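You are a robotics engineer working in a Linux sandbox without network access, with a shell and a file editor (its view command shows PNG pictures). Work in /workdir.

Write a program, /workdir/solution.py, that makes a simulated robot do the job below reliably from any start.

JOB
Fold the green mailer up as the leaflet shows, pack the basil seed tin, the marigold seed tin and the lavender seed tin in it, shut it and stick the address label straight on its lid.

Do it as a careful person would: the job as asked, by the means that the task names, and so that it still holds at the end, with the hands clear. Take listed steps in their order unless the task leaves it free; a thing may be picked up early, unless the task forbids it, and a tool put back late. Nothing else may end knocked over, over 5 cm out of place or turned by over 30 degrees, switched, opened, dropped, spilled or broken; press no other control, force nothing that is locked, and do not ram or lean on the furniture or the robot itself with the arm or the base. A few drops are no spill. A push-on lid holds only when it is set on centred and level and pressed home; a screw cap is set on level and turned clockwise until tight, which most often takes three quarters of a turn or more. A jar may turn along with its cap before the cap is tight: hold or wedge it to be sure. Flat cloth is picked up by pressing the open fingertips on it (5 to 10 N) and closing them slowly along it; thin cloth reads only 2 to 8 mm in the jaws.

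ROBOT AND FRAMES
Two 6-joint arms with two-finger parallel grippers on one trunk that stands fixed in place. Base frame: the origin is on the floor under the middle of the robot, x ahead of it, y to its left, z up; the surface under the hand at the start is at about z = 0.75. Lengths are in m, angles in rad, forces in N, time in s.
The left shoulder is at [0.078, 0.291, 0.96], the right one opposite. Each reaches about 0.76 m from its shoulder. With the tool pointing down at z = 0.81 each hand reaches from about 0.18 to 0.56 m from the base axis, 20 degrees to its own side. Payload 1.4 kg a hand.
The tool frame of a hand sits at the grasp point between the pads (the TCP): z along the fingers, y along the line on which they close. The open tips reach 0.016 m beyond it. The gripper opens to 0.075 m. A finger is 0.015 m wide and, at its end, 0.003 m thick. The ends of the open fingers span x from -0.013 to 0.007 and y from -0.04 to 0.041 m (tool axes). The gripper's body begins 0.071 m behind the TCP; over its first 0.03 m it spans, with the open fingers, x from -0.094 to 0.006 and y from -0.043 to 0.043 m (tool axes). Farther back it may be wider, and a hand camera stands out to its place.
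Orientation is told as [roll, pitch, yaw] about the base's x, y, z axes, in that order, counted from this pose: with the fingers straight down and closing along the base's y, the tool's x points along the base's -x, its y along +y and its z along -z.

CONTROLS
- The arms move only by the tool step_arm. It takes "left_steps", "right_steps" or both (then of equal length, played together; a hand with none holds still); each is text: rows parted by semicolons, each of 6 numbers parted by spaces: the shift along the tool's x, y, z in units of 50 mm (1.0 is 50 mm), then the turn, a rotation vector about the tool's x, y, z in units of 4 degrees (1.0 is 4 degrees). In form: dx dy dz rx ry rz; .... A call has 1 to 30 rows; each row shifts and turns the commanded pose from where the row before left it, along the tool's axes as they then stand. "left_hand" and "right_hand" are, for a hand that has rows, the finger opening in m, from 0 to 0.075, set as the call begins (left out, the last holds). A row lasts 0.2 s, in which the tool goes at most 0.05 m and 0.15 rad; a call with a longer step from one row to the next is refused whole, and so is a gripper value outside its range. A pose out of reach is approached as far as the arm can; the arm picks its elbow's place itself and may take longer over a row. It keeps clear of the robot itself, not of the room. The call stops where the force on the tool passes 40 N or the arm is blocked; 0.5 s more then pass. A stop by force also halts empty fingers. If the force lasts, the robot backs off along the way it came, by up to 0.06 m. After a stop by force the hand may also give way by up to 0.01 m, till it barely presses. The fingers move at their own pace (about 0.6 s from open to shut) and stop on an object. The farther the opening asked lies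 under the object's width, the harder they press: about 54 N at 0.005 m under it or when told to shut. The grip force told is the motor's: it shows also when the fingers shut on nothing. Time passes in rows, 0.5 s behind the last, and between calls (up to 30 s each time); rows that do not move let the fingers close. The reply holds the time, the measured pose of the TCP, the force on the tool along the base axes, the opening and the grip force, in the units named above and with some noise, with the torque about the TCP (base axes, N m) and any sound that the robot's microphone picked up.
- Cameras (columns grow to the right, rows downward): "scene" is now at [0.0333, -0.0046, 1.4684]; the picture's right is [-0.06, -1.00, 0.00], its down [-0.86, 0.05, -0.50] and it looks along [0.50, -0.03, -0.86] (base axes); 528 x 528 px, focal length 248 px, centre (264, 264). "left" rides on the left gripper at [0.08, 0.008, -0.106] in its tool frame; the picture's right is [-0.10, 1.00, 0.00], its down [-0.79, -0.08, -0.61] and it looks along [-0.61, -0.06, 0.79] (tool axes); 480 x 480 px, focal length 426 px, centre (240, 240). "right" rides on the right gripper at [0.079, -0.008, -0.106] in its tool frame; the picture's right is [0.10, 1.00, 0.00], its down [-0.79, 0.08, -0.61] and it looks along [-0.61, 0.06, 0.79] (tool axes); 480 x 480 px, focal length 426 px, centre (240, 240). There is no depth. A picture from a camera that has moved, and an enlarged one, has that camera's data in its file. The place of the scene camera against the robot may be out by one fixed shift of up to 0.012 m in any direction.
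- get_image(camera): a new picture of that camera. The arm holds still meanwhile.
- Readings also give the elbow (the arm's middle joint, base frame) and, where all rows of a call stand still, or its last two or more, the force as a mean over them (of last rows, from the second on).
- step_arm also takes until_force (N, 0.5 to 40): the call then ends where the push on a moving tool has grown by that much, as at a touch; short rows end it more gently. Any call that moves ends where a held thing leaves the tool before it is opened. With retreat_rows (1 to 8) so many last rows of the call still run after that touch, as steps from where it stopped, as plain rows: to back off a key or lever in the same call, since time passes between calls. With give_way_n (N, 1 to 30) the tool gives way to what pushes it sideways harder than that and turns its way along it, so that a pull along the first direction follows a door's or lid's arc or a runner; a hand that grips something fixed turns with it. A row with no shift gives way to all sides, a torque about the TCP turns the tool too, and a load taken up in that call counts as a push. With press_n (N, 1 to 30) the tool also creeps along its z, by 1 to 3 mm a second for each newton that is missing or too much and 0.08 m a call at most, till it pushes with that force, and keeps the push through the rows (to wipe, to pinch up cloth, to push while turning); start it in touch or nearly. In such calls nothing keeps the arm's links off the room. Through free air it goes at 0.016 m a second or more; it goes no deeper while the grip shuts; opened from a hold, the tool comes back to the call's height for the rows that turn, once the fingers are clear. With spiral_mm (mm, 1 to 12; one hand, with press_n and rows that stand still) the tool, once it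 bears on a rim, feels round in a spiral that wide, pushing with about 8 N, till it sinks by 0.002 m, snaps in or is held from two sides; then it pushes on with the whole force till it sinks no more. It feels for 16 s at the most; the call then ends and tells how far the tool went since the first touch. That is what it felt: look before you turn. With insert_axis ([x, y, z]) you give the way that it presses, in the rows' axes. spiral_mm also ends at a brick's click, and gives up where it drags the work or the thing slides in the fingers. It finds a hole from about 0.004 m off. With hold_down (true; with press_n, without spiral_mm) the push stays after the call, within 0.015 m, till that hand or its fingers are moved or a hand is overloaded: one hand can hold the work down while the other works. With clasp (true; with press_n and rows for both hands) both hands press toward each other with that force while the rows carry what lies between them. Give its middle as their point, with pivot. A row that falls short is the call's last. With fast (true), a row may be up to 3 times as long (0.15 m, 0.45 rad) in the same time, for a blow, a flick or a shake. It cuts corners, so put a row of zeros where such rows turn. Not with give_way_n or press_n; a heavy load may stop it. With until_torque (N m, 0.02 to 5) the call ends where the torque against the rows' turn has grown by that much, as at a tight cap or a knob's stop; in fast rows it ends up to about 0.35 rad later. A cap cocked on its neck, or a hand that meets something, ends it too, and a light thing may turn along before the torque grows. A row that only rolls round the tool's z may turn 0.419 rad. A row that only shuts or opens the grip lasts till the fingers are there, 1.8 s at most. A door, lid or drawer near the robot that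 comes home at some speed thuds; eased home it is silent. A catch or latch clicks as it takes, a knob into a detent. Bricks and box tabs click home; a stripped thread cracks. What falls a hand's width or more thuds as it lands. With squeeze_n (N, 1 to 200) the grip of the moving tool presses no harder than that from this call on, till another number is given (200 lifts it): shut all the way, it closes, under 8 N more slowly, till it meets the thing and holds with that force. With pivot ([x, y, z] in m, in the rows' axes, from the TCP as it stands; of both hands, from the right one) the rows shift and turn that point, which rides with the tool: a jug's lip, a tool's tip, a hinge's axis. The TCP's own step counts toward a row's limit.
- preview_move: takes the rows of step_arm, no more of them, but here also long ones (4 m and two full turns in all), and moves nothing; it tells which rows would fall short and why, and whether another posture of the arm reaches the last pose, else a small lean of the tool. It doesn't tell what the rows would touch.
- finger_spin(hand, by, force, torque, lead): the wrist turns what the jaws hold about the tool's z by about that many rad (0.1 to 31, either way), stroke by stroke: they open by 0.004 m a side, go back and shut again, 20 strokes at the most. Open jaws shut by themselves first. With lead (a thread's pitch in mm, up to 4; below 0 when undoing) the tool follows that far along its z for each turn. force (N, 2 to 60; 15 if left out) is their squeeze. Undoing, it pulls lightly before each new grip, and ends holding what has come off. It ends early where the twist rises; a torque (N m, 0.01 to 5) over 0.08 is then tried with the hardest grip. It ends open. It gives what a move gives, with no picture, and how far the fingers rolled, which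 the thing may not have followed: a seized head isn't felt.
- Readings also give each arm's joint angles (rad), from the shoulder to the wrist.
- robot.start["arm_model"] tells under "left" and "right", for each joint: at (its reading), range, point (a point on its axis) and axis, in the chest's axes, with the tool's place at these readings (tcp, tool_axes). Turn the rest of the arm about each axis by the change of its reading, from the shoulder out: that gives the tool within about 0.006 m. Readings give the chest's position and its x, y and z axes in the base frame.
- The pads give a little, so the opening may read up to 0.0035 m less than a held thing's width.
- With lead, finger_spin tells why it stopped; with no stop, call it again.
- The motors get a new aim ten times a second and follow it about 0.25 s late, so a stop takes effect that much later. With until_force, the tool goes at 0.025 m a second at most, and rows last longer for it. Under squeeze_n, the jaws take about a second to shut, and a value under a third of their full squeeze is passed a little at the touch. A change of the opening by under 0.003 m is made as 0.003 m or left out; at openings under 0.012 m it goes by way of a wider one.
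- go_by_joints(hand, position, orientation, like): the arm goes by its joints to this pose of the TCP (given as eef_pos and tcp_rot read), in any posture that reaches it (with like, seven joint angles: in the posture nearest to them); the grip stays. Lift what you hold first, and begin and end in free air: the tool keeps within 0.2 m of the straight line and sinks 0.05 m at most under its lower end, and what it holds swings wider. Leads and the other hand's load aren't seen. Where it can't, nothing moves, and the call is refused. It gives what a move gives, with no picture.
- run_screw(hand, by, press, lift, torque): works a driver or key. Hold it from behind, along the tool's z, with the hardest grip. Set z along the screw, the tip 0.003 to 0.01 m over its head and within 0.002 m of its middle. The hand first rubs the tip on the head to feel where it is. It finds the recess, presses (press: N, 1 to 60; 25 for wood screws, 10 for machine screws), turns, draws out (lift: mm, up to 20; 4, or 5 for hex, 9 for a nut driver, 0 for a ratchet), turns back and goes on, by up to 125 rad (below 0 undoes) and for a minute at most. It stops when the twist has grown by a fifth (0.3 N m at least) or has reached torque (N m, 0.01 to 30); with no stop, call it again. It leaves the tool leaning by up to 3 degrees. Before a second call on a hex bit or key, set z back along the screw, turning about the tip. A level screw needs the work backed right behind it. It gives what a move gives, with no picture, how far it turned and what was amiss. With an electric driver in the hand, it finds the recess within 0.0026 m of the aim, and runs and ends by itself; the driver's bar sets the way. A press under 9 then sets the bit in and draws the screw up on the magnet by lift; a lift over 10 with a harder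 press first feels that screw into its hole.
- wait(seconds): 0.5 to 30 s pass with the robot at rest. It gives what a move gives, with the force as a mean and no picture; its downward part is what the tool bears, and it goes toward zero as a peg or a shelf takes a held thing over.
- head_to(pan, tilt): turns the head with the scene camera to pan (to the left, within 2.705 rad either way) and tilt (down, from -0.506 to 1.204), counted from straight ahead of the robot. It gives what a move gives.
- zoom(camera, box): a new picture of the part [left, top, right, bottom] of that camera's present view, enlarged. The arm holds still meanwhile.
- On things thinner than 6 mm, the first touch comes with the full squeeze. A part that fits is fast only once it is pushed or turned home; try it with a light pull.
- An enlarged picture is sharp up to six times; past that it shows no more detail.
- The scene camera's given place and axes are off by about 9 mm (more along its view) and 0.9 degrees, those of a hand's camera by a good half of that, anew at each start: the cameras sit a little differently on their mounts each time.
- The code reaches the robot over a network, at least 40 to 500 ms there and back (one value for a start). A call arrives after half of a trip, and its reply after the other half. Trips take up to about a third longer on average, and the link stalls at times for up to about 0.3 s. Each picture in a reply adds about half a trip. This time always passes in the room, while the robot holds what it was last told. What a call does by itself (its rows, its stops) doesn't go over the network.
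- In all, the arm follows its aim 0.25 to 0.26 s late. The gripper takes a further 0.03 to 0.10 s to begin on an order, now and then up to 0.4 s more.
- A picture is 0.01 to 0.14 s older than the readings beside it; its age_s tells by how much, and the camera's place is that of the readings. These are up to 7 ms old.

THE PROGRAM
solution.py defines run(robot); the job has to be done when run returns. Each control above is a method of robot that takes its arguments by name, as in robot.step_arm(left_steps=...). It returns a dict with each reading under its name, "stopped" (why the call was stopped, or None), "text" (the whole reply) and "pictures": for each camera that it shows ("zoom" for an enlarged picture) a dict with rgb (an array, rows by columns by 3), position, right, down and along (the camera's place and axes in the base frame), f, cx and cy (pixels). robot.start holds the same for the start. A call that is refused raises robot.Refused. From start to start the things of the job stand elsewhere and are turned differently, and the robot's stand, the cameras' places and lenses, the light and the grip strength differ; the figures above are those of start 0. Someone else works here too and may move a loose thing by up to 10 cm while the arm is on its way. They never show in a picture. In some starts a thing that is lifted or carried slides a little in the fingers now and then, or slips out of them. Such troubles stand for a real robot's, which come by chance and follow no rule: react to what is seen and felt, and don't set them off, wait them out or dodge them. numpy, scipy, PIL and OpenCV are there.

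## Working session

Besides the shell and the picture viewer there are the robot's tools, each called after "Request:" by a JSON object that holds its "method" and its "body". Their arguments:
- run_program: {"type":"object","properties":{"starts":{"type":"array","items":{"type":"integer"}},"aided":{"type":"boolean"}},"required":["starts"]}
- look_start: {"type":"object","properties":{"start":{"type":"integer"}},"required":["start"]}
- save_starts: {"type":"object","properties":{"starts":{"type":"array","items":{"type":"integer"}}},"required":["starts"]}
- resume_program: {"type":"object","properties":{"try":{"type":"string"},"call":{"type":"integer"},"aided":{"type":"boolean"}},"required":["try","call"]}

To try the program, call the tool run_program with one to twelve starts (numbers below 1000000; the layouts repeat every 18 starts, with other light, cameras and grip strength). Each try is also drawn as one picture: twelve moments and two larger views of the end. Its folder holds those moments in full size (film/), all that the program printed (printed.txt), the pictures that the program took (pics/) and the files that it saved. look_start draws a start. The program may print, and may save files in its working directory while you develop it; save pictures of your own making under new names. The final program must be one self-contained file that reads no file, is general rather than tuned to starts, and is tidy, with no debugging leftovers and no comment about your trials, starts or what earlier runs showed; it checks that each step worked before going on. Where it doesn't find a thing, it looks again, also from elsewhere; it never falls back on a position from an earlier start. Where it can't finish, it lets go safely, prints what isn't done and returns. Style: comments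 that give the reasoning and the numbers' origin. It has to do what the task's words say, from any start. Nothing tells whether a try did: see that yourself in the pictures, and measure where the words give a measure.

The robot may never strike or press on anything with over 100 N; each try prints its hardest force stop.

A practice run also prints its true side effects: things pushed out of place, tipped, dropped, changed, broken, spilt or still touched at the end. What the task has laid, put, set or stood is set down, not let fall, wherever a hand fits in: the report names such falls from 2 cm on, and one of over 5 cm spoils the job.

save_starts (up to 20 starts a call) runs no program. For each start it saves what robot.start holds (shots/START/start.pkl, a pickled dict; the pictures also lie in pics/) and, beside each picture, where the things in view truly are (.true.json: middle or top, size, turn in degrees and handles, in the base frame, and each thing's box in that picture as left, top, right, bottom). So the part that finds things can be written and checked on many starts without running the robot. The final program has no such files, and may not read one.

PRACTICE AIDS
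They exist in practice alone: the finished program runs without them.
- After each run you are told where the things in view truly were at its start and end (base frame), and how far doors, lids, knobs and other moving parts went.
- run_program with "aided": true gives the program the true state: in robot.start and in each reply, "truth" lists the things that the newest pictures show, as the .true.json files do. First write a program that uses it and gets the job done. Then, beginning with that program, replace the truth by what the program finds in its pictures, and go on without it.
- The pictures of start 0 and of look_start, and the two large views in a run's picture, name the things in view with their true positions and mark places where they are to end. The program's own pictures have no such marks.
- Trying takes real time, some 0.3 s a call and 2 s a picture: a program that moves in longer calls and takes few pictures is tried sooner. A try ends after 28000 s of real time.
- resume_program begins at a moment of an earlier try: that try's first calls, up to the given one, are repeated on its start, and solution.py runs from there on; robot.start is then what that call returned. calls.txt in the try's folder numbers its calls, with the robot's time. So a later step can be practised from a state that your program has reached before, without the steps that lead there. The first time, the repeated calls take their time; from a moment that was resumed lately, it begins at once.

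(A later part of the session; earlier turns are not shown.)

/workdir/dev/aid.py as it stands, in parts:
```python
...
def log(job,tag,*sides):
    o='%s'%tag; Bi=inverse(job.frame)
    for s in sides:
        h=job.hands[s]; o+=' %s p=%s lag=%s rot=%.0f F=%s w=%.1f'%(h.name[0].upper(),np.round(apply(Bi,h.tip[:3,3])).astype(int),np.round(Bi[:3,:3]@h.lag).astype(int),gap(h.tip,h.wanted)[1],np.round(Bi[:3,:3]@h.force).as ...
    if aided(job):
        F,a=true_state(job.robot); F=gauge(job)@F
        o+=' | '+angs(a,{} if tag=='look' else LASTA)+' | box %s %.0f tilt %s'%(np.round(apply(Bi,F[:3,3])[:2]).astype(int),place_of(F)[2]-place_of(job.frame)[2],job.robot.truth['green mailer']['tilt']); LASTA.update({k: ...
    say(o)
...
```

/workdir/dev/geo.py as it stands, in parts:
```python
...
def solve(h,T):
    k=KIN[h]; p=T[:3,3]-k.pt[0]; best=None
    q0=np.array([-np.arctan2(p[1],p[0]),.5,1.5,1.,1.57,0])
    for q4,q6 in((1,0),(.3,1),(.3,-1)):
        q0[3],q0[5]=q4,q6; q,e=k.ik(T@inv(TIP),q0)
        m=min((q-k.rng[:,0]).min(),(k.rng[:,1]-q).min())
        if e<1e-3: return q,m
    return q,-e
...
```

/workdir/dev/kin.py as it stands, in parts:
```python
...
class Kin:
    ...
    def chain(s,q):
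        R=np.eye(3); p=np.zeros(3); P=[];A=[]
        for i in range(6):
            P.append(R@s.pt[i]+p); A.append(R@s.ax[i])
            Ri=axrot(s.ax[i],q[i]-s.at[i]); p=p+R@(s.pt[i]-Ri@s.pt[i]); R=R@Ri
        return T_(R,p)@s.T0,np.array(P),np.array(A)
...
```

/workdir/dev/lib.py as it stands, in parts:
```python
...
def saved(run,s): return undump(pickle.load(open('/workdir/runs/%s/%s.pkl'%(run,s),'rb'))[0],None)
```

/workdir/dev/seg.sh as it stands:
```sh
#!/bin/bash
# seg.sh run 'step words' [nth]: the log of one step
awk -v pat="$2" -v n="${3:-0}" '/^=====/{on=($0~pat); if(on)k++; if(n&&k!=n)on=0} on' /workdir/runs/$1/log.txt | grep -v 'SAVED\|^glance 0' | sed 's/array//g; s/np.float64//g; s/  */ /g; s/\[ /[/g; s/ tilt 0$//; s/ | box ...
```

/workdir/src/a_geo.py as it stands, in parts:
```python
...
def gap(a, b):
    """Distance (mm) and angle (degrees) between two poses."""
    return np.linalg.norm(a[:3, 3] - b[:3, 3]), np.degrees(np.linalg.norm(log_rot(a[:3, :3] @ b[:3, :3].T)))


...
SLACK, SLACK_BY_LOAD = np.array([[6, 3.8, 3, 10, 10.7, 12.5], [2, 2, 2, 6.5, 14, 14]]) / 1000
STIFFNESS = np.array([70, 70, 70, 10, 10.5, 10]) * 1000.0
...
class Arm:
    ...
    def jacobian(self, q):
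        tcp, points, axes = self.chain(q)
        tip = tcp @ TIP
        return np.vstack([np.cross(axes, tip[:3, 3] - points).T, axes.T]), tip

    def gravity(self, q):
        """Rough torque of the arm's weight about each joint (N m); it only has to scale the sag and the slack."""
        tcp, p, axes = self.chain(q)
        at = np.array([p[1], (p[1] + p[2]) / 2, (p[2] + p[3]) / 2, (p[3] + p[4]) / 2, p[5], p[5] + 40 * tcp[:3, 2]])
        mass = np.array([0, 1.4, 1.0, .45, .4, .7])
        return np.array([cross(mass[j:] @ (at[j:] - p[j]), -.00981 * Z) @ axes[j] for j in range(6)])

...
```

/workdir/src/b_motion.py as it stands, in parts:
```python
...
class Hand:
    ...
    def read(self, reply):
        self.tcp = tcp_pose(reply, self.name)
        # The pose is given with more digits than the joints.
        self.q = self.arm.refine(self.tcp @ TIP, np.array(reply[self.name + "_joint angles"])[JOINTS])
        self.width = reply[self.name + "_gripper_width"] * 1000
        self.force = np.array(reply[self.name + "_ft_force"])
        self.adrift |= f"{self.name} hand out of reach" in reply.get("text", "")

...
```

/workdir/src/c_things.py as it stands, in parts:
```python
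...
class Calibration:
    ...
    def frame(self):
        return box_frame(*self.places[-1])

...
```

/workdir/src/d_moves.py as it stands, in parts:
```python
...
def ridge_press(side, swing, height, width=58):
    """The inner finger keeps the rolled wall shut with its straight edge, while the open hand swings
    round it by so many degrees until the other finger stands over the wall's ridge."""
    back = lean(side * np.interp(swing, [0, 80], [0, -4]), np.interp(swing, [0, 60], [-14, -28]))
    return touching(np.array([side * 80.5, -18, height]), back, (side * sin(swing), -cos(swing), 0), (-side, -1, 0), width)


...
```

```bash
cd /workdir; for r in 088_start164 088_start185; do W=150 dev/seg.sh $r 'shut the lid' 0 | grep -v '\[m\|^seen\|^look\|^way\|^OFF\|^slid\|^pinched\|^place'; done; echo ====== OLD; W=150 dev/seg.sh 087_start173 'shut the lid' 0 | grep -v '\[m\|^seen\|^look\|^way\|^OFF\|^slid\|^pinched\|^place'
```

```text
===== shut the lid
===== shut the lid
w62 L p=[-2 -31 113] lag=[-3 -1 -1] F=[-1 0 0] w=62.9 | lid=43
w52 L p=[-3 -28 113] lag=[-2 0 -3] F=[3 2 1] w=53.9 |
w43 L p=[-5 -26 107] lag=[0 2 -1] F=[2 3 0] w=42.2 | lid=46 tuck=80
w40 L p=[-6 -20 102] lag=[1 -3 1] F=[3 0 2] w=38.1 | tuck=103
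w35 L p=[-6 -20 100] lag=[2 0 2] F=[2 -1 2] w=34.4 | lid=48 tuck=108
w31 L p=[-7 -20 98] lag=[2 2 3] F=[3 -1 2] w=30.4 | lid=50 tuck=115
w27 L p=[-7 -18 98] lag=[3 2 2] F=[2 -1 3] w=26.7 | tuck=123
wedge L p=[-6 -18 100] lag=[-1 0 -2] F=[-2 1 -1] w=26.7 R p=[76 -40 49] lag=[-2 -2 1] F=[0 0 18] w=0.0 | lid=49
left L p=[-7 -19 100] lag=[0 0 -2] F=[-1 0 0] w=26.7 | tuck=121
w27 L p=[-6 -23 90] lag=[-1 0 -1] F=[2 -1 1] w=26.7 | lid=56
w27 L p=[-7 -28 76] lag=[-1 0 1] F=[0 0 2] w=26.7 | lid=65 tuck=119 | box [-1 5] 1
w27 L p=[-8 -30 65] lag=[1 -1 1] F=[1 -1 2] w=26.7 | lid=72 | box [-2 6] 1
in L p=[-8 -30 65] lag=[1 -1 1] F=[1 -1 2] w=26.7 | | box [-2 6] 1
w34 L p=[-2 -33 75] lag=[-3 -1 -6] F=[-3 0 2] w=35.3 | lid=66 tuck=102 | box [2 6] 1
w42 L p=[-2 -39 72] lag=[-2 -1 -1] F=[1 0 0] w=42.5 | lid=70 tuck=73 | box [2 6] 1
w52 L p=[-4 -44 72] lag=[-1 -2 -1] F=[-2 0 1] w=51.5 | | box [1 4] 1
w60 L p=[-4 -48 66] lag=[-1 -4 -1] F=[-2 0 1] w=59.5 | lid=78 | box [1 3] 1
w60 L p=[-2 -54 57] lag=[-2 1 -3] F=[0 1 3] w=59.5 | lid=84 tuck=68 | box [0 2] 2
pressed L p=[-6 -56 50] lag=[1 3 4] F=[2 0 15] w=59.5 | front=92 lid=87 tuck=51 | box [0 2] 2
aside left lid 51 tuck 55 tracker 55
===== shut the lid
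w62 L p=[-4 -33 113] lag=[0 1 0] F=[-3 -1 0] w=62.0 | lid=45
w52 L p=[-5 -28 111] lag=[0 0 -1] F=[2 2 0] w=53.0 | tuck=64
w43 L p=[-5 -28 106] lag=[1 3 0] F=[3 1 1] w=44.0 | lid=47 tuck=77
w40 L p=[-6 -19 103] lag=[2 -4 1] F=[3 0 1] w=40.3 | lid=46 tuck=102
w35 L p=[-7 -20 99] lag=[2 -1 3] F=[3 0 1] w=33.5 | lid=48 tuck=111
w31 L p=[-7 -19 99] lag=[2 1 1] F=[2 -1 1] w=29.8 | tuck=116
w27 L p=[-7 -19 98] lag=[3 3 2] F=[3 -2 1] w=26.7 | lid=51 tuck=122
wedge L p=[-7 -20 100] lag=[-1 1 -2] F=[1 -1 0] w=27.0 R p=[73 -42 49] lag=[0 0 1] F=[1 1 19] w=0.0 | tuck=118
left L p=[-7 -20 100] lag=[-1 1 -3] F=[-1 0 -1] w=27.0 |
w27 L p=[-7 -24 88] lag=[0 0 1] F=[1 -1 1] w=27.0 | lid=58 tuck=116 | box [-2 5] 0
w27 L p=[-8 -28 75] lag=[0 -1 2] F=[0 0 2] w=27.0 | lid=67 | box [-1 6] 0
w27 L p=[-8 -31 65] lag=[1 -1 1] F=[-1 -1 2] w=27.0 | lid=74 tuck=114 | box [-2 6] 0
in L p=[-8 -31 65] lag=[1 -1 1] F=[-1 -1 2] w=27.0 | | box [-2 7] 0
w34 L p=[-4 -34 70] lag=[0 0 -1] F=[-1 -1 -1] w=35.3 | lid=71 tuck=102 | box [-2 9] 0
w42 L p=[-4 -38 73] lag=[-1 -2 -2] F=[0 0 0] w=42.2 | | box [-2 9] 0
w52 L p=[-4 -45 72] lag=[-1 -1 -1] F=[-2 0 0] w=52.4 | front=90 lid=74 | box [-2 9] 0
w60 L p=[-5 -51 64] lag=[0 -1 0] F=[-3 -1 0] w=60.5 | lid=80 tuck=98 | box [-2 7] 0
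w60 L p=[-4 -56 55] lag=[-1 2 -1] F=[0 1 2] w=60.5 | lid=87 tuck=93 | box [-2 6] 0
pressed L p=[-11 -58 45] lag=[7 5 9] rot=2 F=[1 -1 14] w=60.1 | lid=91 tuck=88 | box [-5 5] 0
aside left lid 81 tuck 97 tracker 75
===== shut the lid
===== shut the lid
w62 L p=[-2 -30 116] lag=[-2 -3 -4] F=[0 0 1] w=61.9 | lid=41
w52 L p=[-3 -26 112] lag=[-1 -2 -2] F=[2 1 1] w=52.9 |
w43 L p=[-4 -25 107] lag=[-1 1 -2] F=[2 0 1] w=44.2 | lid=44 tuck=82
w40 L p=[-6 -17 103] lag=[2 -5 1] F=[3 1 1] w=38.6 | tuck=108
w35 L p=[-6 -17 101] lag=[2 -4 1] F=[2 1 2] w=36.1 | tuck=113
w31 L p=[-6 -15 100] lag=[2 -3 1] F=[3 1 2] w=29.4 | tuck=124
w27 L p=[-7 -14 100] lag=[2 -2 0] F=[2 0 0] w=25.5 | tuck=131
wedge L p=[-7 -14 102] lag=[0 -1 -3] F=[0 0 -1] w=25.5 R p=[73 -40 47] lag=[0 -1 3] F=[0 1 17] w=0.0 | tuck=130
left L p=[-7 -14 103] lag=[0 -1 -3] F=[1 1 -1] w=25.5 |
w27 L p=[-7 -19 93] lag=[0 -1 -2] F=[1 -1 1] w=25.5 | lid=51
w27 L p=[-7 -23 80] lag=[0 -2 0] F=[0 -2 2] w=25.8 | lid=60 tuck=128 | box [-1 4] 2
w27 L p=[-6 -26 69] lag=[-1 -2 0] F=[0 -1 2] w=25.8 | lid=68 | box [-2 5] 2
in L p=[-6 -26 69] lag=[-1 -2 0] F=[0 -1 2] w=25.8 | | box [-2 5] 2
w34 L p=[-5 -31 73] lag=[0 -3 -4] F=[-3 0 2] w=34.7 | lid=65 tuck=103 | box [-1 6] 2
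w42 L p=[-5 -39 70] lag=[0 0 1] F=[1 1 0] w=42.0 | lid=71 tuck=76 | box [-2 5] 2
w52 L p=[-4 -46 71] lag=[-1 0 0] F=[-2 -1 1] w=52.1 | | box [-1 1] 3
w60 L p=[-4 -50 67] lag=[-1 -2 -3] F=[-2 -1 1] w=60.2 | lid=76 | box [-1 1] 3
w60 L p=[-3 -55 56] lag=[-2 2 -2] F=[-1 0 3] w=59.9 | lid=84 tuck=69 | box [-1 1] 3
pressed L p=[-7 -54 48] lag=[2 1 6] rot=2 F=[1 -1 14] w=59.9 | front=92 lid=87 tuck=53 | box [-1 1] 3
aside left lid 54 tuck 63 tracker 56
===== shut the lid
===== shut the lid
w62 L p=[-1 -30 116] lag=[-3 -2 -4] F=[0 -1 1] w=61.9 | lid=42
w52 L p=[-4 -26 111] lag=[-1 -2 -1] F=[3 2 1] w=52.9 | tuck=68
w43 L p=[-5 -26 108] lag=[0 2 -2] F=[2 1 1] w=41.2 | lid=45 tuck=80
w40 L p=[-6 -18 101] lag=[2 -4 2] F=[2 1 1] w=39.2 | tuck=106
w35 L p=[-7 -17 101] lag=[3 -3 1] F=[3 0 1] w=36.4 | tuck=111
w31 L p=[-7 -16 100] lag=[3 -2 1] F=[2 0 1] w=29.7 | tuck=121
w27 L p=[-7 -15 99] lag=[3 -1 1] F=[3 -1 2] w=25.8 | lid=47 tuck=128
wedge L p=[-7 -15 103] lag=[0 0 -3] F=[-2 0 -1] w=26.0 R p=[73 -41 47] lag=[1 0 3] F=[1 0 18] w=0.0 | lid=44 tuck=126
left L p=[-7 -15 103] lag=[0 0 -4] F=[-1 0 -1] w=26.0 |
w27 L p=[-6 -20 92] lag=[-1 0 -1] F=[1 0 1] w=26.0 | lid=54 tuck=124
w27 L p=[-7 -24 80] lag=[-1 -1 0] F=[0 0 1] w=26.0 | lid=61 | box [-1 5] 1
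w27 L p=[-7 -27 69] lag=[0 -2 -1] F=[1 1 1] w=26.0 | lid=69 | box [-3 6] 1
in L p=[-7 -27 69] lag=[0 -2 -1] F=[1 1 1] w=26.0 | | box [-3 6] 1
w34 L p=[-5 -33 71] lag=[0 -1 -3] F=[-2 1 1] w=35.3 | lid=67 tuck=102 | box [-1 5] 1
w42 L p=[-4 -38 73] lag=[-1 -2 -2] F=[1 1 0] w=42.3 | lid=70 | box [-1 5] 2
w52 L p=[-5 -46 72] lag=[0 0 -1] F=[-3 0 1] w=52.4 | lid=72 | box [-1 5] 2
w60 L p=[-4 -50 65] lag=[-1 -3 -1] F=[-3 0 1] w=60.5 | lid=78 tuck=99 | box [-1 5] 2
w60 L p=[-3 -54 56] lag=[-1 0 -2] F=[-1 1 2] w=60.5 | lid=85 tuck=94 | box [-1 5] 2
pressed L p=[-10 -54 44] lag=[6 1 10] rot=2 F=[1 0 15] w=60.2 | lid=91 tuck=88 | box [-2 4] 1
aside left lid 90 tuck 90 tracker 78
====== OLD
===== shut the lid
===== shut the lid
w62 L p=[-4 -21 119] lag=[-1 -1 1] F=[-1 -1 0] w=63.0 | lid=32 Rt=96 Ri=85
w52 L p=[-4 -17 120] lag=[-1 -1 -1] F=[-2 -1 1] w=53.8 | tuck=79
w43 L p=[-4 -15 116] lag=[-1 -1 0] F=[0 -2 2] w=42.6 | lid=36 tuck=84
w40 L p=[-6 -14 113] lag=[1 -1 1] F=[3 0 1] w=38.6 | tuck=100
w35 L p=[-7 -15 111] lag=[2 2 1] F=[3 1 2] w=34.7 | lid=39 tuck=105
w31 L p=[-7 -15 110] lag=[2 4 1] F=[2 0 2] w=30.8 | lid=41 tuck=111
w27 L p=[-7 -12 110] lag=[3 4 -1] F=[2 -1 2] w=26.9 | tuck=119
wedge L p=[-7 -13 110] lag=[-1 0 1] F=[-2 -1 1] w=26.9 R p=[75 -42 48] lag=[-1 1 2] F=[-1 1 18] w=0.0 |
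left L p=[-6 -13 110] lag=[-1 1 1] F=[-2 -1 0] w=27.2 |
w27 L p=[-6 -20 103] lag=[-1 1 -1] F=[3 0 2] w=27.2 | lid=46
w27 L p=[-7 -28 91] lag=[0 3 1] F=[0 0 2] w=27.2 | lid=55 tuck=116
w27 L p=[-7 -32 80] lag=[0 2 0] F=[0 0 2] w=27.2 | lid=63
w27 L p=[-8 -35 67] lag=[1 1 1] F=[0 0 1] w=27.2 | lid=71 | box [-1 3] 1
in L p=[-8 -35 67] lag=[1 1 1] F=[0 0 1] w=27.2 | | box [-1 4] -0
w34 L p=[-5 -32 72] lag=[0 -2 -3] F=[-1 1 0] w=34.2 | lid=68 tuck=102 | box [0 5] -0
w42 L p=[-5 -37 72] lag=[1 -3 -1] F=[1 1 0] w=42.3 | lid=70 | box [0 5] -0
w52 L p=[-5 -46 71] lag=[0 0 0] F=[-1 0 0] w=52.4 | lid=73 | box [-1 3] 1
w60 L p=[-4 -53 64] lag=[0 0 1] F=[-1 0 2] w=60.5 | lid=80 tuck=98
w60 L p=[-4 -55 57] lag=[-1 2 -3] F=[-1 1 2] w=60.2 | lid=85 tuck=94
pressed L p=[-12 -55 46] lag=[7 2 8] rot=2 F=[1 -1 14] w=60.2 | lid=91 tuck=88
aside left lid 81 tuck 97 tracker 77
```

```bash
cd /workdir; for r in 088_start169 088_start164 088_start185 087_start168 087_start169 087_start173; do echo "# $r"; W=120 dev/seg.sh $r 'roll over the' 0 | grep '^far\|^opened\|^swung\|^f[0-9]\|click\|blocked'; done
```

```text
# 088_start169
far hold L p=[-122 -2 1] lag=[2 0 3] F=[-1 -1 13] w=0.0 |
opened R p=[109 -14 31] lag=[0 2 0] F=[-4 2 -1] w=58.4 | Rt=46 | box [0 -1] -1 tilt 1
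swung R p=[82 8 48] lag=[-4 0 1] F=[-7 0 -1] w=58.0 | Rt=54 Ri=126 Lo=2 | box [2 1] 0 tilt 2
f12 R p=[85 6 38] lag=[-7 2 2] F=[-6 -2 14] w=58.2 | Rt=65 Ri=115 Lo=-0 | box [3 1] 0
f20 R p=[86 3 33] lag=[-8 5 7] rot=2 F=[-7 -3 20] w=58.6 | Rt=82 Ri=98 | box [3 1] 0
 SAYS 647 heard: click, click
f26 R p=[87 2 31] lag=[-9 6 9] rot=2 F=[-6 -3 27] w=58.8 | Rt=88 Ri=92 | box [3 1] 0
far hold R p=[73 -8 52] lag=[1 -1 -2] F=[2 0 17] w=0.0 |
opened L p=[-110 -11 31] lag=[0 -1 0] F=[3 2 -2] w=57.6 | Lt=37 Li=132
swung L p=[-82 8 48] lag=[4 0 1] F=[6 2 1] w=57.6 | Lt=43
f12 L p=[-85 5 34] lag=[6 4 5] rot=2 F=[6 -4 16] w=58.0 | Lt=87 Li=93
 SAYS 795 heard: click, click
f20 L p=[-87 2 31] lag=[9 6 9] rot=3 F=[6 -4 23] w=58.2 | Lt=89
# 088_start164
far hold L p=[-122 0 -1] lag=[2 3 5] F=[1 0 10] w=0.0 | Rt=52
opened R p=[109 -13 31] lag=[1 1 1] F=[-5 3 0] w=58.3 | Rt=46 Lo=2 | box [1 0] -0 tilt 2
swung R p=[81 9 47] lag=[-3 -1 2] F=[-9 1 -1] w=58.3 | Rt=53 Ri=126 | box [2 2] 1 tilt 3
f12 R p=[83 6 34] lag=[-5 2 6] rot=2 F=[-8 2 12] w=58.0 | Rt=56 Ri=124 Lo=-0 | box [3 2] 1
f20 R p=[83 4 30] lag=[-4 4 9] rot=2 F=[-9 1 19] w=58.0 | Rt=67 Ri=113 | box [3 2] 1
f26 R p=[83 1 24] lag=[-5 7 16] rot=3 F=[-9 1 24] w=58.6 | Rt=86 Ri=95 | box [3 2] 1
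 SAYS 683 heard: click, click
f32 R p=[83 0 22] lag=[-5 8 17] rot=3 F=[-10 2 27] w=58.9 | Rt=89 Ri=92 | box [3 2] 1
far hold R p=[73 -12 49] lag=[1 3 1] F=[0 1 12] w=0.0 |
opened L p=[-110 -14 31] lag=[0 2 0] F=[5 2 -2] w=57.7 | Lt=37 Li=132
swung L p=[-83 9 49] lag=[4 -1 -1] F=[5 2 2] w=57.7 | Lt=43 Li=130
f12 L p=[-83 3 32] lag=[5 5 8] F=[7 -1 14] w=58.3 | Lt=67 Li=113 | box [-3 0] -1
 SAYS 833 heard: click, click
f20 L p=[-83 0 26] lag=[4 8 13] rot=2 F=[7 -2 21] w=58.3 | Lt=88 Li=92 | box [-3 0] -1
# 088_start185
far hold L p=[-125 -6 -2] lag=[3 1 5] F=[0 -1 12] w=0.0 | Rt=53 Ri=127
opened R p=[110 -11 32] lag=[0 -1 -1] F=[-4 0 -2] w=58.2 | Rt=42 Ri=129
swung R p=[81 5 46] lag=[-3 3 2] F=[-5 1 0] w=58.0 | Rt=52 Ri=128 | box [1 -2] -1 tilt 1
f12 R p=[82 2 36] lag=[-4 6 4] F=[-6 -3 16] w=58.2 | Rt=58 Ri=122
f20 R p=[82 -3 30] lag=[-4 11 9] rot=3 F=[-6 -1 18] w=58.5 | Rt=65 Ri=114
f26 R p=[82 -4 28] lag=[-4 12 12] rot=3 F=[-6 -1 26] w=58.8 | Rt=85 Ri=94
 SAYS 710 heard: click, click
 SAYS 710 stopped in row 5 (right hand): the arm was blocked (hand on something outside); the commanded pose is now the 
far hold R p=[73 -7 50] lag=[0 -2 0] F=[-1 1 12] w=0.0 | Lt=52 Li=127
opened L p=[-110 -11 32] lag=[0 -2 0] F=[5 4 -2] w=58.0 | Lt=38 Li=132
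swung L p=[-83 11 52] lag=[4 -3 -3] F=[6 1 1] w=57.7 | Lt=44 Li=130
f12 L p=[-84 4 33] lag=[6 4 7] rot=2 F=[8 0 13] w=58.0 | Lt=57 Li=123 | box [-3 -1] 1
 SAYS 858 heard: click, click
f20 L p=[-85 1 26] lag=[6 7 14] rot=3 F=[9 0 21] w=58.2 | Lt=88 Li=92 | box [-3 -1] 1
# 087_start168
far hold L p=[-123 -5 0] lag=[2 2 4] F=[0 0 13] w=0.0 |
opened R p=[110 -13 32] lag=[0 1 0] F=[-5 1 -1] w=58.1 | Rt=44 Ri=129 | box [0 0] 0 tilt 1
swung R p=[80 7 48] lag=[-2 1 1] F=[-7 0 -2] w=57.8 | Rt=53 Ri=126 Lo=2 | box [0 0] 0 tilt 2
f12 R p=[82 3 37] lag=[-4 5 3] F=[-7 0 13] w=58.1 | Rt=55 Ri=125 Lo=-0
f20 R p=[83 0 32] lag=[-4 8 8] rot=2 F=[-8 -1 20] w=58.1 | Rt=65 Ri=115
f26 R p=[82 -2 28] lag=[-4 10 11] rot=2 F=[-7 0 24] w=58.5 | Rt=83 Ri=98
 SAYS 659 heard: click, click
f32 R p=[82 -3 27] lag=[-4 11 13] rot=3 F=[-7 1 28] w=58.8 | Rt=88 Ri=92
far hold R p=[74 -9 50] lag=[0 0 0] F=[-1 0 13] w=0.0 |
opened L p=[-109 -13 31] lag=[-1 1 1] F=[4 4 -1] w=57.8 | Lt=37 Li=132 | box [-1 -1] 0 tilt 1
swung L p=[-83 8 46] lag=[5 1 2] F=[6 1 0] w=57.8 | Lt=50 Li=128 | box [-2 1] -1 tilt 2
f12 L p=[-84 4 34] lag=[6 4 6] rot=2 F=[7 -1 14] w=58.1 | Lt=62 Li=118
 SAYS 808 heard: click, click
f20 L p=[-84 1 28] lag=[6 7 12] rot=2 F=[6 -4 23] w=58.1 | Lt=88 Li=92
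# 087_start169
far hold L p=[-122 -5 0] lag=[2 2 3] F=[1 -1 14] w=0.0 |
opened R p=[109 -14 31] lag=[0 2 1] F=[-4 2 -2] w=58.0 | Rt=45 Ri=129
swung R p=[80 8 48] lag=[-2 1 1] F=[-7 0 -1] w=58.0 | Rt=53 Ri=126 Lo=2 | box [1 0] 0 tilt 2
f12 R p=[84 6 38] lag=[-6 3 1] F=[-6 -4 15] w=58.0 | Rt=58 Ri=121 Lo=-0
f20 R p=[86 3 34] lag=[-8 6 6] rot=2 F=[-7 -3 22] w=58.2 | Rt=69 Ri=111
f26 R p=[86 2 32] lag=[-8 6 8] rot=2 F=[-7 -4 28] w=58.6 | Rt=88 Ri=92
 SAYS 668 heard: click, click
 SAYS 668 stopped in row 5 (right hand): the arm was blocked (hand on something outside); the commanded pose is now the 
far hold R p=[73 -8 52] lag=[1 0 -2] F=[2 -2 17] w=0.0 | Rt=92 Lt=52 Li=128
opened L p=[-108 -12 32] lag=[-2 0 -1] F=[3 2 -2] w=57.6 | Ri=88 Lt=33
swung L p=[-83 10 49] lag=[5 -2 0] F=[5 -1 2] w=57.6 | Lt=43 Li=131
f12 L p=[-85 6 35] lag=[7 2 5] F=[6 -2 14] w=58.0 | Lt=77 Li=103
 SAYS 816 heard: click, click
f20 L p=[-88 4 31] lag=[10 4 9] rot=3 F=[6 -3 23] w=58.2 | Lt=88 Li=92
# 087_start173
far hold L p=[-124 -6 0] lag=[4 3 3] F=[1 0 12] w=0.0 |
opened R p=[109 -13 30] lag=[1 0 1] F=[-4 2 -1] w=58.0 | Rt=41
swung R p=[82 5 44] lag=[-4 3 5] F=[-6 -1 0] w=57.7 | Rt=53 Ri=127 | box [0 0] 1 tilt 1
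f12 R p=[82 3 36] lag=[-4 5 4] F=[-8 -2 15] w=58.0 | Rt=57 Ri=123
f20 R p=[83 0 30] lag=[-4 8 10] rot=2 F=[-8 -2 23] w=58.0 | Rt=67 Ri=113
f26 R p=[83 -3 25] lag=[-5 11 15] rot=3 F=[-9 0 25] w=58.5 | Rt=87 Ri=93
 SAYS 783 heard: click, click
f32 R p=[82 -4 23] lag=[-4 12 17] rot=3 F=[-10 -1 31] w=58.8 | Rt=90 Ri=91
far hold R p=[75 -8 49] lag=[-1 0 1] F=[0 0 13] w=0.0 |
opened L p=[-109 -12 30] lag=[-1 0 2] F=[4 2 -2] w=58.0 | Lt=41 Li=131 | box [-2 1] 0 tilt 1
swung L p=[-82 7 48] lag=[4 1 1] F=[6 0 0] w=58.0 | Lt=53 Li=127 | box [-3 1] 0 tilt 3
f12 L p=[-85 5 34] lag=[7 3 5] rot=2 F=[7 0 12] w=58.2 | Lt=56 Li=123 | box [-4 2] 0
 SAYS 934 heard: click, click
f20 L p=[-85 2 29] lag=[7 6 11] rot=2 F=[8 2 19] w=58.5 | Lt=88 Li=92 | box [-4 2] 0
```

```bash
cd /workdir; grep -H -B2 "was blocked" runs/0[5-8][0-9]_*/log.txt | grep -v '^--' | cut -c6-170 | sed 's/  */ /g' | tail -60; echo; grep -h "^w34" runs/08[2-7]_*/log.txt | sed 's/  */ /g' | cut -c1-110
```

```text
075_start36/log.txt-place [417. -62. -10.] 0.80 [416. -60. -6.] 1.08
075_start36/log.txt-glance 0 | | box [0 0] 0 tilt 0
075_start36/log.txt: SAYS 152 stopped in row 5 (left hand): the arm was blocked (hand on something outside); the commanded pose is now the measured one
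075_start36/log.txt:TROUBLE a move was stopped: stopped in row 5 (left hand): the arm was blocked (hand on something outside); the commanded pose is now the measured
076_start36/log.txt-look | | box [0 0] 0 tilt 0
076_start36/log.txt-front right x72 c1 l28
076_start36/log.txt: SAYS 13 stopped in row 5 (right hand): the arm was blocked (hand on something outside); the commanded pose is now the measured one
076_start36/log.txt: (25, 9, -2) a move was stopped: stopped in row 5 (right hand): the arm was blocked (hand on something outside); the commanded pose is now the 
076_start36/log.txt- F20 S14 f-1 a0=0.9 at 4 z-0 t-0.2 | -1:-0.8/48/0.8 0:-0.6/48/1.0 1:-0.1/48/1.4 2:1.2/48/2.7 3:2.3/48/3.9 4:3.4/48/5.1 6:5.4/47/7.9
076_start36/log.txt-Li right c-1 l28
076_start36/log.txt: SAYS 322 stopped in row 5 (right hand): the arm was blocked (hand on something outside); the commanded pose is now the measured one
076_start36/log.txt: (25, 9, -2) a move was stopped: stopped in row 5 (right hand): the arm was blocked (hand on something outside); the commanded pose is now the 
082_start35/log.txt-f20 R p=[84 0 30] lag=[-6 8 10] rot=2 F=[-5 -3 20] w=58.2 | Rt=83 Ri=97 | box [ 1 -1] -1 tilt 0
082_start35/log.txt- SAYS 628 heard: click, click
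082_start35/log.txt: SAYS 628 stopped in row 5 (right hand): the arm was blocked (hand on something outside); the commanded pose is now the measured one
082_start35/log.txt:TROUBLE a move was stopped: stopped in row 5 (right hand): the arm was blocked (hand on something outside); the commanded pose is now the measure
084_start121/log.txt-f26 R p=[86 1 30] lag=[-8 7 10] rot=3 F=[-6 0 21] w=58.6 | Rt=84 Ri=97 | box [1 3] 1 tilt 0
084_start121/log.txt- SAYS 721 heard: click, click
084_start121/log.txt: SAYS 721 stopped in row 5 (right hand): the arm was blocked (hand on something outside); the commanded pose is now the measured one
085_start143/log.txt-f20 R p=[85 1 31] lag=[-7 8 9] rot=2 F=[-6 -3 22] w=58.0 | Rt=69 Ri=111 | box [1 0] -0 tilt 0
085_start143/log.txt- SAYS 634 heard: click, click
085_start143/log.txt: SAYS 634 stopped in row 5 (right hand): the arm was blocked (hand on something outside); the commanded pose is now the measured one
085_start143/log.txt-f20 L p=[-87 1 23] lag=[ 8 7 17] rot=3 F=[ 7 -2 24] w=58.4 | | box [-6 1] -2 tilt 0
085_start143/log.txt-f26 L p=[-87 0 21] lag=[ 9 8 18] rot=3 F=[ 7 -3 30] w=58.6 | | box [-6 1] -2 tilt 0
085_start143/log.txt: SAYS 883 stopped in row 5 (left hand): the arm was blocked (hand on something outside); the commanded pose is now the measured one
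086_start154/log.txt-f20 L p=[-80 2 30] lag=[ 2 6 10] rot=1 F=[ 4 -2 21] w=58.6 | Lt=75 Li=101 | box [-2 0] -1 tilt 0
086_start154/log.txt-f26 L p=[-81 0 24] lag=[ 3 8 15] rot=2 F=[ 5 -2 27] w=58.6 | | box [-2 0] -1 tilt 0
086_start154/log.txt: SAYS 806 stopped in row 5 (left hand): the arm was blocked (hand on something outside); the commanded pose is now the measured one
086_start156/log.txt-f20 L p=[-82 1 30] lag=[ 4 7 10] rot=2 F=[ 3 -4 23] w=58.1 | | box [-3 0] -0 tilt 0
086_start156/log.txt-f26 L p=[-83 -2 23] lag=[ 5 10 16] rot=3 F=[ 4 -3 28] w=58.1 | | box [-3 0] -0 tilt 0
086_start156/log.txt: SAYS 812 stopped in row 5 (left hand): the arm was blocked (hand on something outside); the commanded pose is now the measured one
086_start159/log.txt-f20 L p=[-80 1 24] lag=[ 1 7 16] rot=2 F=[ 4 1 20] w=58.4 | Lt=74 Li=102 | box [-2 1] -0 tilt 0
086_start159/log.txt-f26 L p=[-79 -1 17] lag=[ 1 9 23] rot=3 F=[ 6 2 24] w=58.4 | | box [-2 1] -0 tilt 0
086_start159/log.txt: SAYS 800 stopped in row 5 (left hand): the arm was blocked (hand on something outside); the commanded pose is now the measured one
086_start160/log.txt-f20 L p=[-80 4 29] lag=[ 2 4 11] rot=1 F=[ 3 -3 22] w=58.3 | Lt=76 Li=99 | box [-3 0] -1 tilt 0
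086_start160/log.txt-f26 L p=[-81 2 23] lag=[ 3 6 16] rot=2 F=[ 3 -2 27] w=58.5 | | box [-3 0] -1 tilt 0
086_start160/log.txt: SAYS 836 stopped in row 5 (left hand): the arm was blocked (hand on something outside); the commanded pose is now the measured one
087_start169/log.txt-f26 R p=[86 2 32] lag=[-8 6 8] rot=2 F=[-7 -4 28] w=58.6 | Rt=88 Ri=92 | box [1 1] 0 tilt 0
087_start169/log.txt- SAYS 668 heard: click, click
087_start169/log.txt: SAYS 668 stopped in row 5 (right hand): the arm was blocked (hand on something outside); the commanded pose is now the measured one
088_start185/log.txt-f26 R p=[82 -4 28] lag=[-4 12 12] rot=3 F=[-6 -1 26] w=58.8 | Rt=85 Ri=94 | box [ 1 -2] -1 tilt 0
088_start185/log.txt- SAYS 710 heard: click, click
088_start185/log.txt: SAYS 710 stopped in row 5 (right hand): the arm was blocked (hand on something outside); the commanded pose is now the measured one
088_start197/log.txt-f12 R p=[86 1 37] lag=[-8 7 2] rot=2 F=[-7 -1 15] w=58.6 | Rt=57 Ri=123 Lo=-0 | box [ 5 -2] -1 tilt 0
088_start197/log.txt-f20 R p=[87 -3 32] lag=[-9 11 8] rot=3 F=[-7 -2 20] w=58.8 | Rt=66 Ri=114 | box [ 5 -2] -1 tilt 0
088_start197/log.txt: SAYS 652 stopped in row 5 (right hand): the arm was blocked (hand on something outside); the commanded pose is now the measured one

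w34 L p=[ -4 -31 73] lag=[ 0 -3 -4] rot=1 F=[-1 0 -1] w=34.2 | lid=67 tuck=102 | box [-2 6] -1 tilt 0
w34 L p=[ -2 -34 69] lag=[-3 0 0] rot=1 F=[ 0 0 -1] w=34.7 | lid=72 tuck=101 | box [-4 10] 0 tilt 0
w34 L p=[ -4 -30 74] lag=[-1 -4 -5] rot=1 F=[-2 0 1] w=34.2 | lid=62 tuck=116 | box [ 3 -3] 1 tilt 0
w34 L p=[ -3 -32 72] lag=[-1 -2 -3] rot=1 F=[ 0 -1 -1] w=34.5 | lid=72 tuck=72 | box [ 2 18] -3 tilt 0
w34 L p=[ -6 -32 69] lag=[ 1 -2 0] rot=1 F=[ 0 0 -1] w=34.5 | tuck=101 | box [-2 6] -1 tilt 0
w34 L p=[ -5 -34 68] lag=[0 0 1] rot=1 F=[-3 -1 0] w=34.8 | | box [1 0] -0 tilt 0
w34 L p=[ -5 -31 70] lag=[ 1 -3 -1] rot=1 F=[-2 1 0] w=34.7 | lid=68 tuck=110 | box [1 1] 1 tilt 0
w34 L p=[ -5 -32 72] lag=[ 0 -2 -3] rot=1 F=[-1 1 0] w=34.2 | lid=68 tuck=102 | box [0 5] -0 tilt 0
```

```bash
cd /workdir; awk '$1>=646 && $1<=656' runs/088_start197/forces.txt | cut -c1-150; sed -n 648,654p runs/088_start197/calls.txt | cut -c1-420; echo; awk '$1>=679 && $1<=684' runs/088_start164/forces.txt | cut -c1-150;  sed -n 682,684p runs/088_start164/calls.txt | cut -c1-420
```

```text
646 step r L [423 -47 770] F[ 1  0 13] w0 R [ 422 -249  806] F[2 2 0] w58 
647 step r L [423 -50 769] F[ 0 -1 12] w0 R [ 419 -254  804] F[0 6 0] w58 
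649 step r L [423 -50 769] F[ 0  0 12] w0 R [ 419 -256  798] F[0 5 2] w58 
650 step r L [423 -50 769] F[ 0  0 11] w0 R [ 416 -257  795] F[-1  7 15] w59 
651 step r L [423 -50 769] F[ 0  0 12] w0 R [ 411 -258  790] F[-1  7 19] w59 
652 step r L [425 -52 772] F[-1  0  4] w0 R [ 419 -254  794] F[-2  2  4] w58 stopped in row 5 (right hand): the arm was blocked (hand on something out
653 step r L [425 -52 772] F[0 0 2] w0 R [ 419 -254  794] F[-1  0  4] w58 
654 step r L [425 -56 773] F[0 0 2] w0 R [ 414 -249  833] F[ 0  2 -3] w58 
655 step l L [426 -55 773] F[0 0 0] w0 R [ 410 -257  834] F[ 0  0 -1] w58 
656 step l L [423 -49 817] F[ 0  0 -1] w0 R [ 410 -257  834] F[ 0  1 -1] w58 
648 1210.8 s zoom
649 1212.5 s step_arm
650 1214.1 s step_arm
651 1215.7 s step_arm
652 1217.8 s step_arm
653 1219.0 s step_arm
654 1220.9 s step_arm

679 step r L [417  71 770] F[ 0 -2 12] w0 R [ 419 -117  807] F[0 7 0] w58 
680 step r L [417  71 769] F[ 0 -1 11] w0 R [ 415 -116  802] F[ 1  7 12] w58 
681 step r L [417  71 769] F[ 0 -2 11] w0 R [ 413 -116  798] F[ 1  8 19] w58 
682 step r L [417  71 769] F[ 0 -2 11] w0 R [ 411 -116  792] F[ 0  8 23] w59 
683 step r L [417  71 769] F[ 0 -1 11] w0 R [ 409 -116  790] F[ 1  9 27] w59 
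684 step r L [417  71 769] F[ 0 -1 14] w0 R [ 420 -111  810] F[ 0  0 -1] w58 
682 1415.6 s step_arm
683 1417.7 s step_arm
684 1419.7 s step_arm
```

```bash
cd /workdir; cat dev/lib.py | head -40; cat > /tmp/blk.py <<'E'
exec(open('/workdir/dev/lib.py').read())
import glob
for d in sorted(glob.glob('/workdir/runs/08[78]_*')):
    run=d.split('/')[-1]; L=open(d+'/log.txt').read().split('\n'); j=None
    for i,l in enumerate(L):
        if l.startswith('SAVED'): sv=l.split()[1]
        m=re.match(r'f(\d+) ([RL]) p=\[([^\]]*)\] lag=\[([^\]]*)\]',l)
        if m and not any(re.match(r'f\d',x) for x in L[i+1:i+3]):
            j=saved(run,sv); side=1 if m[2]=='R' else -1; arm=j.arms[side]
            blocked=any('blocked' in x for x in L[i+1:i+4]); f=int(m[1]); lag=j.frame[:3,:3]@np.array(m[4].split(),float)
            q=arm.solve(j.frame@ridge_press(side,82,26)); J=arm.jacobian(q)[0]
            for F,b in [(f,False)]+[({20:26,26:32}[f],True)]*blocked if blocked else [(f,False)]:
                push=7*side*j.frame[:3,0]-F*Z; dq=push@J[:3]/STIFFNESS; dq+=np.sign(dq)*(SLACK+SLACK_BY_LOAD*np.abs(arm.gravity(q)))
                a,c=arm.chain(q+dq)[0],arm.chain(q)[0]
                print(run,m[2],F,'BLOCKED' if b else 'ok','tcp gap %.0f'%np.linalg.norm(a[:3,3]-c[:3,3]+lag),'deg %.0f'%gap(a,c)[1],dq.round(2))
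E
OMP_NUM_THREADS=1 python3 /tmp/blk.py
```

```text
import pickle,time,sys,glob,json
exec(''.join(open('/workdir/src/'+f).read() for f in('a_geo.py','b_motion.py','c_sight.py','c_things.py','d_moves.py','e_eyes.py','e_job.py'))+open('/workdir/dev/aid.py').read())
np.set_printoptions(precision=1,suppress=True,linewidth=200)
def entries(run,kind=None):
    f=open('/workdir/runs/%s/data.pkl'%run,'rb'); o=[]; l=open('/workdir/runs/%s/log.txt'%run).readline().split()
    c=undump(pickle.load(open(l[1],'rb'))[0],None).calibration if l[0]=='from' and run<'082' else None
    while True:
        try: e=pickle.load(f)
        except EOFError: return o
        if kind in(None,e['kind']): e['data']['rgb']=cv2.imdecode(e['data']['rgb'],1); e['run']=run; e['scene']=camera_pose(e['data'])@inverse(c.given)@c.scene if c and e['kind'] in('look','glance') else e['scene']; o.append(e)
def truth_of(e):
    class R: truth=e['truth']
    return true_state(R)
def start_of(run): return pickle.load(open('/workdir/runs/%s/start.pkl'%run,'rb'))
def sheet(ims,path='/workdir/view/a.png',cols=4,size=400):
    S=[cv2.resize(np.uint8(np.clip(i,0,255))[...,::-1].copy(),(size,size),interpolation=cv2.INTER_AREA) for i in ims]; S=S+[S[0]*0]*(-len(S)%cols)
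    cv2.imwrite(path,np.vstack([np.hstack(S[i:i+cols]) for i in range(0,len(S),cols)]))
def overlay(P,cam,angles,tag=''):
    im=np.uint8(np.clip(P.rgb*1.3,0,255)).copy(); E=Edges(P,cam,angles,3)
    for p,o,f in zip(E.pixels,E.outer,E.found): cv2.circle(im,tuple(np.int32(p*8)),10,((255,255,0) if o else (0,255,255)) if f else (255,0,0),-1,shift=3)
    cv2.putText(im,tag,(3,16),0,.6,(255,255,255),2); return im

def pic_of(path):
    d=json.load(open(path[:-3]+'json')); d['rgb']=cv2.imread(path)[...,::-1]; return d
def overview_of(run,scene):
    return Picture(pic_of(sorted(glob.glob('/workdir/runs/%s/pics/*zoom.png'%run))[0]),scene)
def pics_of(run,lo=0,hi=1e9):
    calls=[int(l.split()[0]) for l in open('/workdir/runs/%s/calls.txt'%run) if 'zoom' in l or 'get_image' in l]
    files=sorted(glob.glob('/workdir/runs/%s/pics/*.png'%run),key=lambda p:int(p.split('/')[-1].split('_')[0]))[3:]
    return [(n,p) for n,p in zip(calls,files) if lo<=n<=hi]
def saved(run,s): return undump(pickle.load(open('/workdir/runs/%s/%s.pkl'%(run,s),'rb'))[0],None)
087_start168 R 32 ok tcp gap 173 deg 38 [-0.   0.2  0.1  0.3 -0.1  0.1]
087_start168 L 20 ok tcp gap 157 deg 30 [-0.1  0.2  0.1  0.2 -0.1  0.1]
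087_start169 R 26 ok tcp gap 133 deg 28 [-0.   0.1  0.1  0.2 -0.1  0.1]
087_start169 R 32 BLOCKED tcp gap 155 deg 33 [-0.   0.2  0.1  0.2 -0.2  0.1]
087_start169 L 20 ok tcp gap 144 deg 27 [-0.1  0.2  0.1  0.2 -0.1  0.1]
087_start173 R 32 ok tcp gap 191 deg 40 [-0.   0.2  0.2  0.3 -0.2  0.1]
087_start173 L 20 ok tcp gap 136 deg 28 [-0.   0.1  0.1  0.2 -0.1  0.1]
088_start164 R 32 ok tcp gap 184 deg 39 [-0.   0.2  0.1  0.3 -0.2  0.1]
088_start164 L 20 ok tcp gap 152 deg 30 [-0.1  0.2  0.1  0.2 -0.1  0.1]
088_start169 R 26 ok tcp gap 138 deg 29 [-0.   0.1  0.1  0.2 -0.1  0.1]
088_start169 L 20 ok tcp gap 142 deg 27 [-0.1  0.2  0.1  0.2 -0.1  0.1]
088_start185 R 26 ok tcp gap 140 deg 31 [-0.   0.1  0.1  0.3 -0.1  0.1]
088_start185 R 32 BLOCKED tcp gap 168 deg 36 [-0.   0.2  0.1  0.3 -0.1  0.1]
088_start185 L 20 ok tcp gap 162 deg 31 [-0.1  0.2  0.1  0.2 -0.   0.1]
088_start197 R 20 ok tcp gap 118 deg 25 [-0.   0.1  0.1  0.2 -0.   0. ]
088_start197 R 26 BLOCKED tcp gap 146 deg 31 [-0.   0.1  0.1  0.3 -0.1  0.1]
```

```bash
cd /workdir; W=200 dev/seg.sh 088_start164 'fold up the front' 0 | grep -v '\[m' | head -50;  W=200 dev/seg.sh 088_start185 'fold up the front' 0 | grep -v '\[m' | head -40
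```

```text
===== fold up the front wall
place [399. -4. -39.] 0.20 [422. -2. -38.] 1.00
 0 (([-21., 3.]), (6.0)) (([-15., -5.]), (9.0))
 -1 (([21., 2.]), (16.0)) (([17., 8.]), (13.0))
slid R p=[119 -16 -1] lag=[-14 16 4] rot=4 F=[-5 4 16] w=0.0 L p=[-149 -9 -3] lag=[-17 9 6] rot=4 F=[-4 4 13] w=0.0 | | box [11 -10] -1
seen [411. -5. -40.] Rfe=3 Rw=-2
look |
===== fold up the front wall
place [411. -5. -40.] 0.66
 right [40. -103. 0.] [0.29 0. 1. ] 20 holder [0.51 0.29 -0.81] [-0.05 -0.93 -0.37]
squeezed -1.8 slid 11.1 R p=[43 -81 -3] lag=[-7 6 6] rot=2 F=[-1 -1 22] w=51.5 |
pried R p=[40 -58 0] lag=[-3 -13 19] rot=4 F=[-2 0 13] w=0.0 | front=6
pry rest R p=[39 -68 43] lag=[-2 -2 2] F=[0 0 -2] w=74.1 |
 SAYS 159 right hand out of reach, approached as far as the arm can: row 7 (row 7: the arm would meet the other arm; short by 0.014 m and 0.105 rad)
squeezed -1.0 slid 10.6 R p=[42 -81 -2] lag=[-6 6 5] F=[-1 0 22] w=51.5 |
pried R p=[40 -76 11] lag=[-4 6 9] rot=2 F=[0 -3 20] w=47.1 | front=38
pry rest R p=[38 -73 45] lag=[-1 3 0] F=[0 0 -2] w=73.5 | front=17
squeezed -1.0 slid 12.2 R p=[43 -79 -3] lag=[-6 4 6] rot=2 F=[-1 -2 23] w=51.5 |
pried R p=[40 -74 11] lag=[-4 4 9] rot=2 F=[0 -2 17] w=45.0 | front=50
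pry rest R p=[38 -73 45] lag=[-1 3 0] F=[0 0 -2] w=73.8 | front=25
 SAYS 186 right hand out of reach, approached as far as the arm can: row 6 (row 6: the arm would meet the other arm; short by 0.005 m and 0.052 rad)
TROUBLE a move was refused: it found no way there; nothing moved R p=[47 -94 62] lag=[0 0 0] F=[-2 0 -1] w=40.9 L p=[-59 22 -4] lag=[0 0 0] F=[-1 1 19] w=0.0 |
 SAYS 189 right hand out of reach, approached as far as the arm can: row 1 (row 1: the arm would meet the other arm; short by 0.02 m and 0.017 rad)
seen [376. 58. -33.] front=23 Ri=2
look | front=24
===== fold up the front wall
place [376. 58. -33.] 0.77
 left [-40. -103. 0.] [-0.09 0. 1. ] 20 holder [-0.42 0. -0.91] [0. -1. -0.]
touch z=0.8 L p=[-33 -96 6] lag=[-1 2 -1] F=[0 -1 7] w=40.0 |
under L p=[-35 -81 8] lag=[0 1 0] F=[0 -2 1] w=40.0 |
set L p=[-34 -1 28] lag=[0 -1 0] F=[0 -3 6] w=40.0 R p=[66 22 -4] lag=[-6 3 6] F=[1 1 20] w=0.0 | front=147 Rfe=-22 Lfe=-22
seen [377. 59. -33.] front=88 lid=2 Rfe=-12 Lfe=-10
look | front=88 Rfe=-11 Lfe=-11
===== fold up the front wall
place [414. -175. -29.] 0.80
 right [70. -103. 0.] [0.09 0. 1. ] 20 holder [0.29 0.51 -0.81] [0.42 -0.83 -0.37]
squeezed -1.8 slid 8.5 R p=[67 -78 -2] lag=[-1 2 3] F=[0 -1 22] w=52.1 |
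pried R p=[64 -55 0] lag=[3 -16 19] rot=4 F=[1 -1 10] w=0.0 | front=8
pry rest R p=[68 -72 43] lag=[-2 1 1] F=[0 1 -2] w=74.2 |
 SAYS 146 stopped in row 1 (right hand): the force on the tool passed its limit at 40 N
TROUBLE a move was stopped: stopped in row 1 (right hand): the force on the tool passed its limit at 40 N
seen [413. -174. -29.] front=7 Rfe=2
look | front=8
===== fold up the front wall
place [413. -174. -29.] 0.42 [419. -152. -28.] 1.00
 0 (([-10., -13.]), (6.0)) (([-7., -19.]), (6.0))
 -1 (([13., 13.]), (15.0)) (([11., 16.]), (10.0))
slid R p=[122 -6 0] lag=[-18 6 4] rot=4 F=[-4 1 15] w=0.0 L p=[-136 -5 -3] lag=[-19 2 5] rot=3 F=[-5 -3 10] w=0.0 | | box [14 0] -1
seen [413. -165. -30.] front=7 lid=2 Rw=-2
look | front=8
===== fold up the front wall
place [413. -165. -30.] 0.76
 right [70. -103. 0.] [0.09 0. 1. ] 20 holder [0.51 0.29 -0.81] [-0.05 -0.93 -0.37]
squeezed -1.8 slid 8.3 R p=[65 -77 -1] lag=[1 2 3] F=[-1 0 22] w=54.0 |
pried R p=[66 -73 11] lag=[1 2 7] F=[0 -3 17] w=45.4 | front=38
pry rest R p=[65 -74 44] lag=[1 3 0] F=[0 1 -2] w=74.2 | front=17
squeezed -1.8 slid 8.8 R p=[68 -75 -1] lag=[-2 0 3] F=[-1 -1 21] w=48.7 |
pried R p=[68 -71 10] lag=[-1 0 8] F=[1 -3 16] w=45.4 | front=48
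pry rest R p=[66 -75 44] lag=[1 4 -1] F=[0 0 0] w=74.2 | front=23
touch z=1.1 R p=[67 -94 6] lag=[-3 1 -1] F=[-1 -1 4] w=40.9 |
under R p=[63 -80 8] lag=[1 -1 1] F=[2 0 0] w=41.2 |
set R p=[63 -1 28] lag=[1 -1 0] F=[1 -1 7] w=40.9 L p=[-62 20 -5] lag=[2 6 9] F=[0 0 19] w=0.0 | front=146 Rfe=-18 Lfe=-18
seen [414. -165. -29.] front=87 lid=2 Rfe=-9 Rw=-2 Lfe=-7
look | front=87 Rfe=-9 Lfe=-9
```

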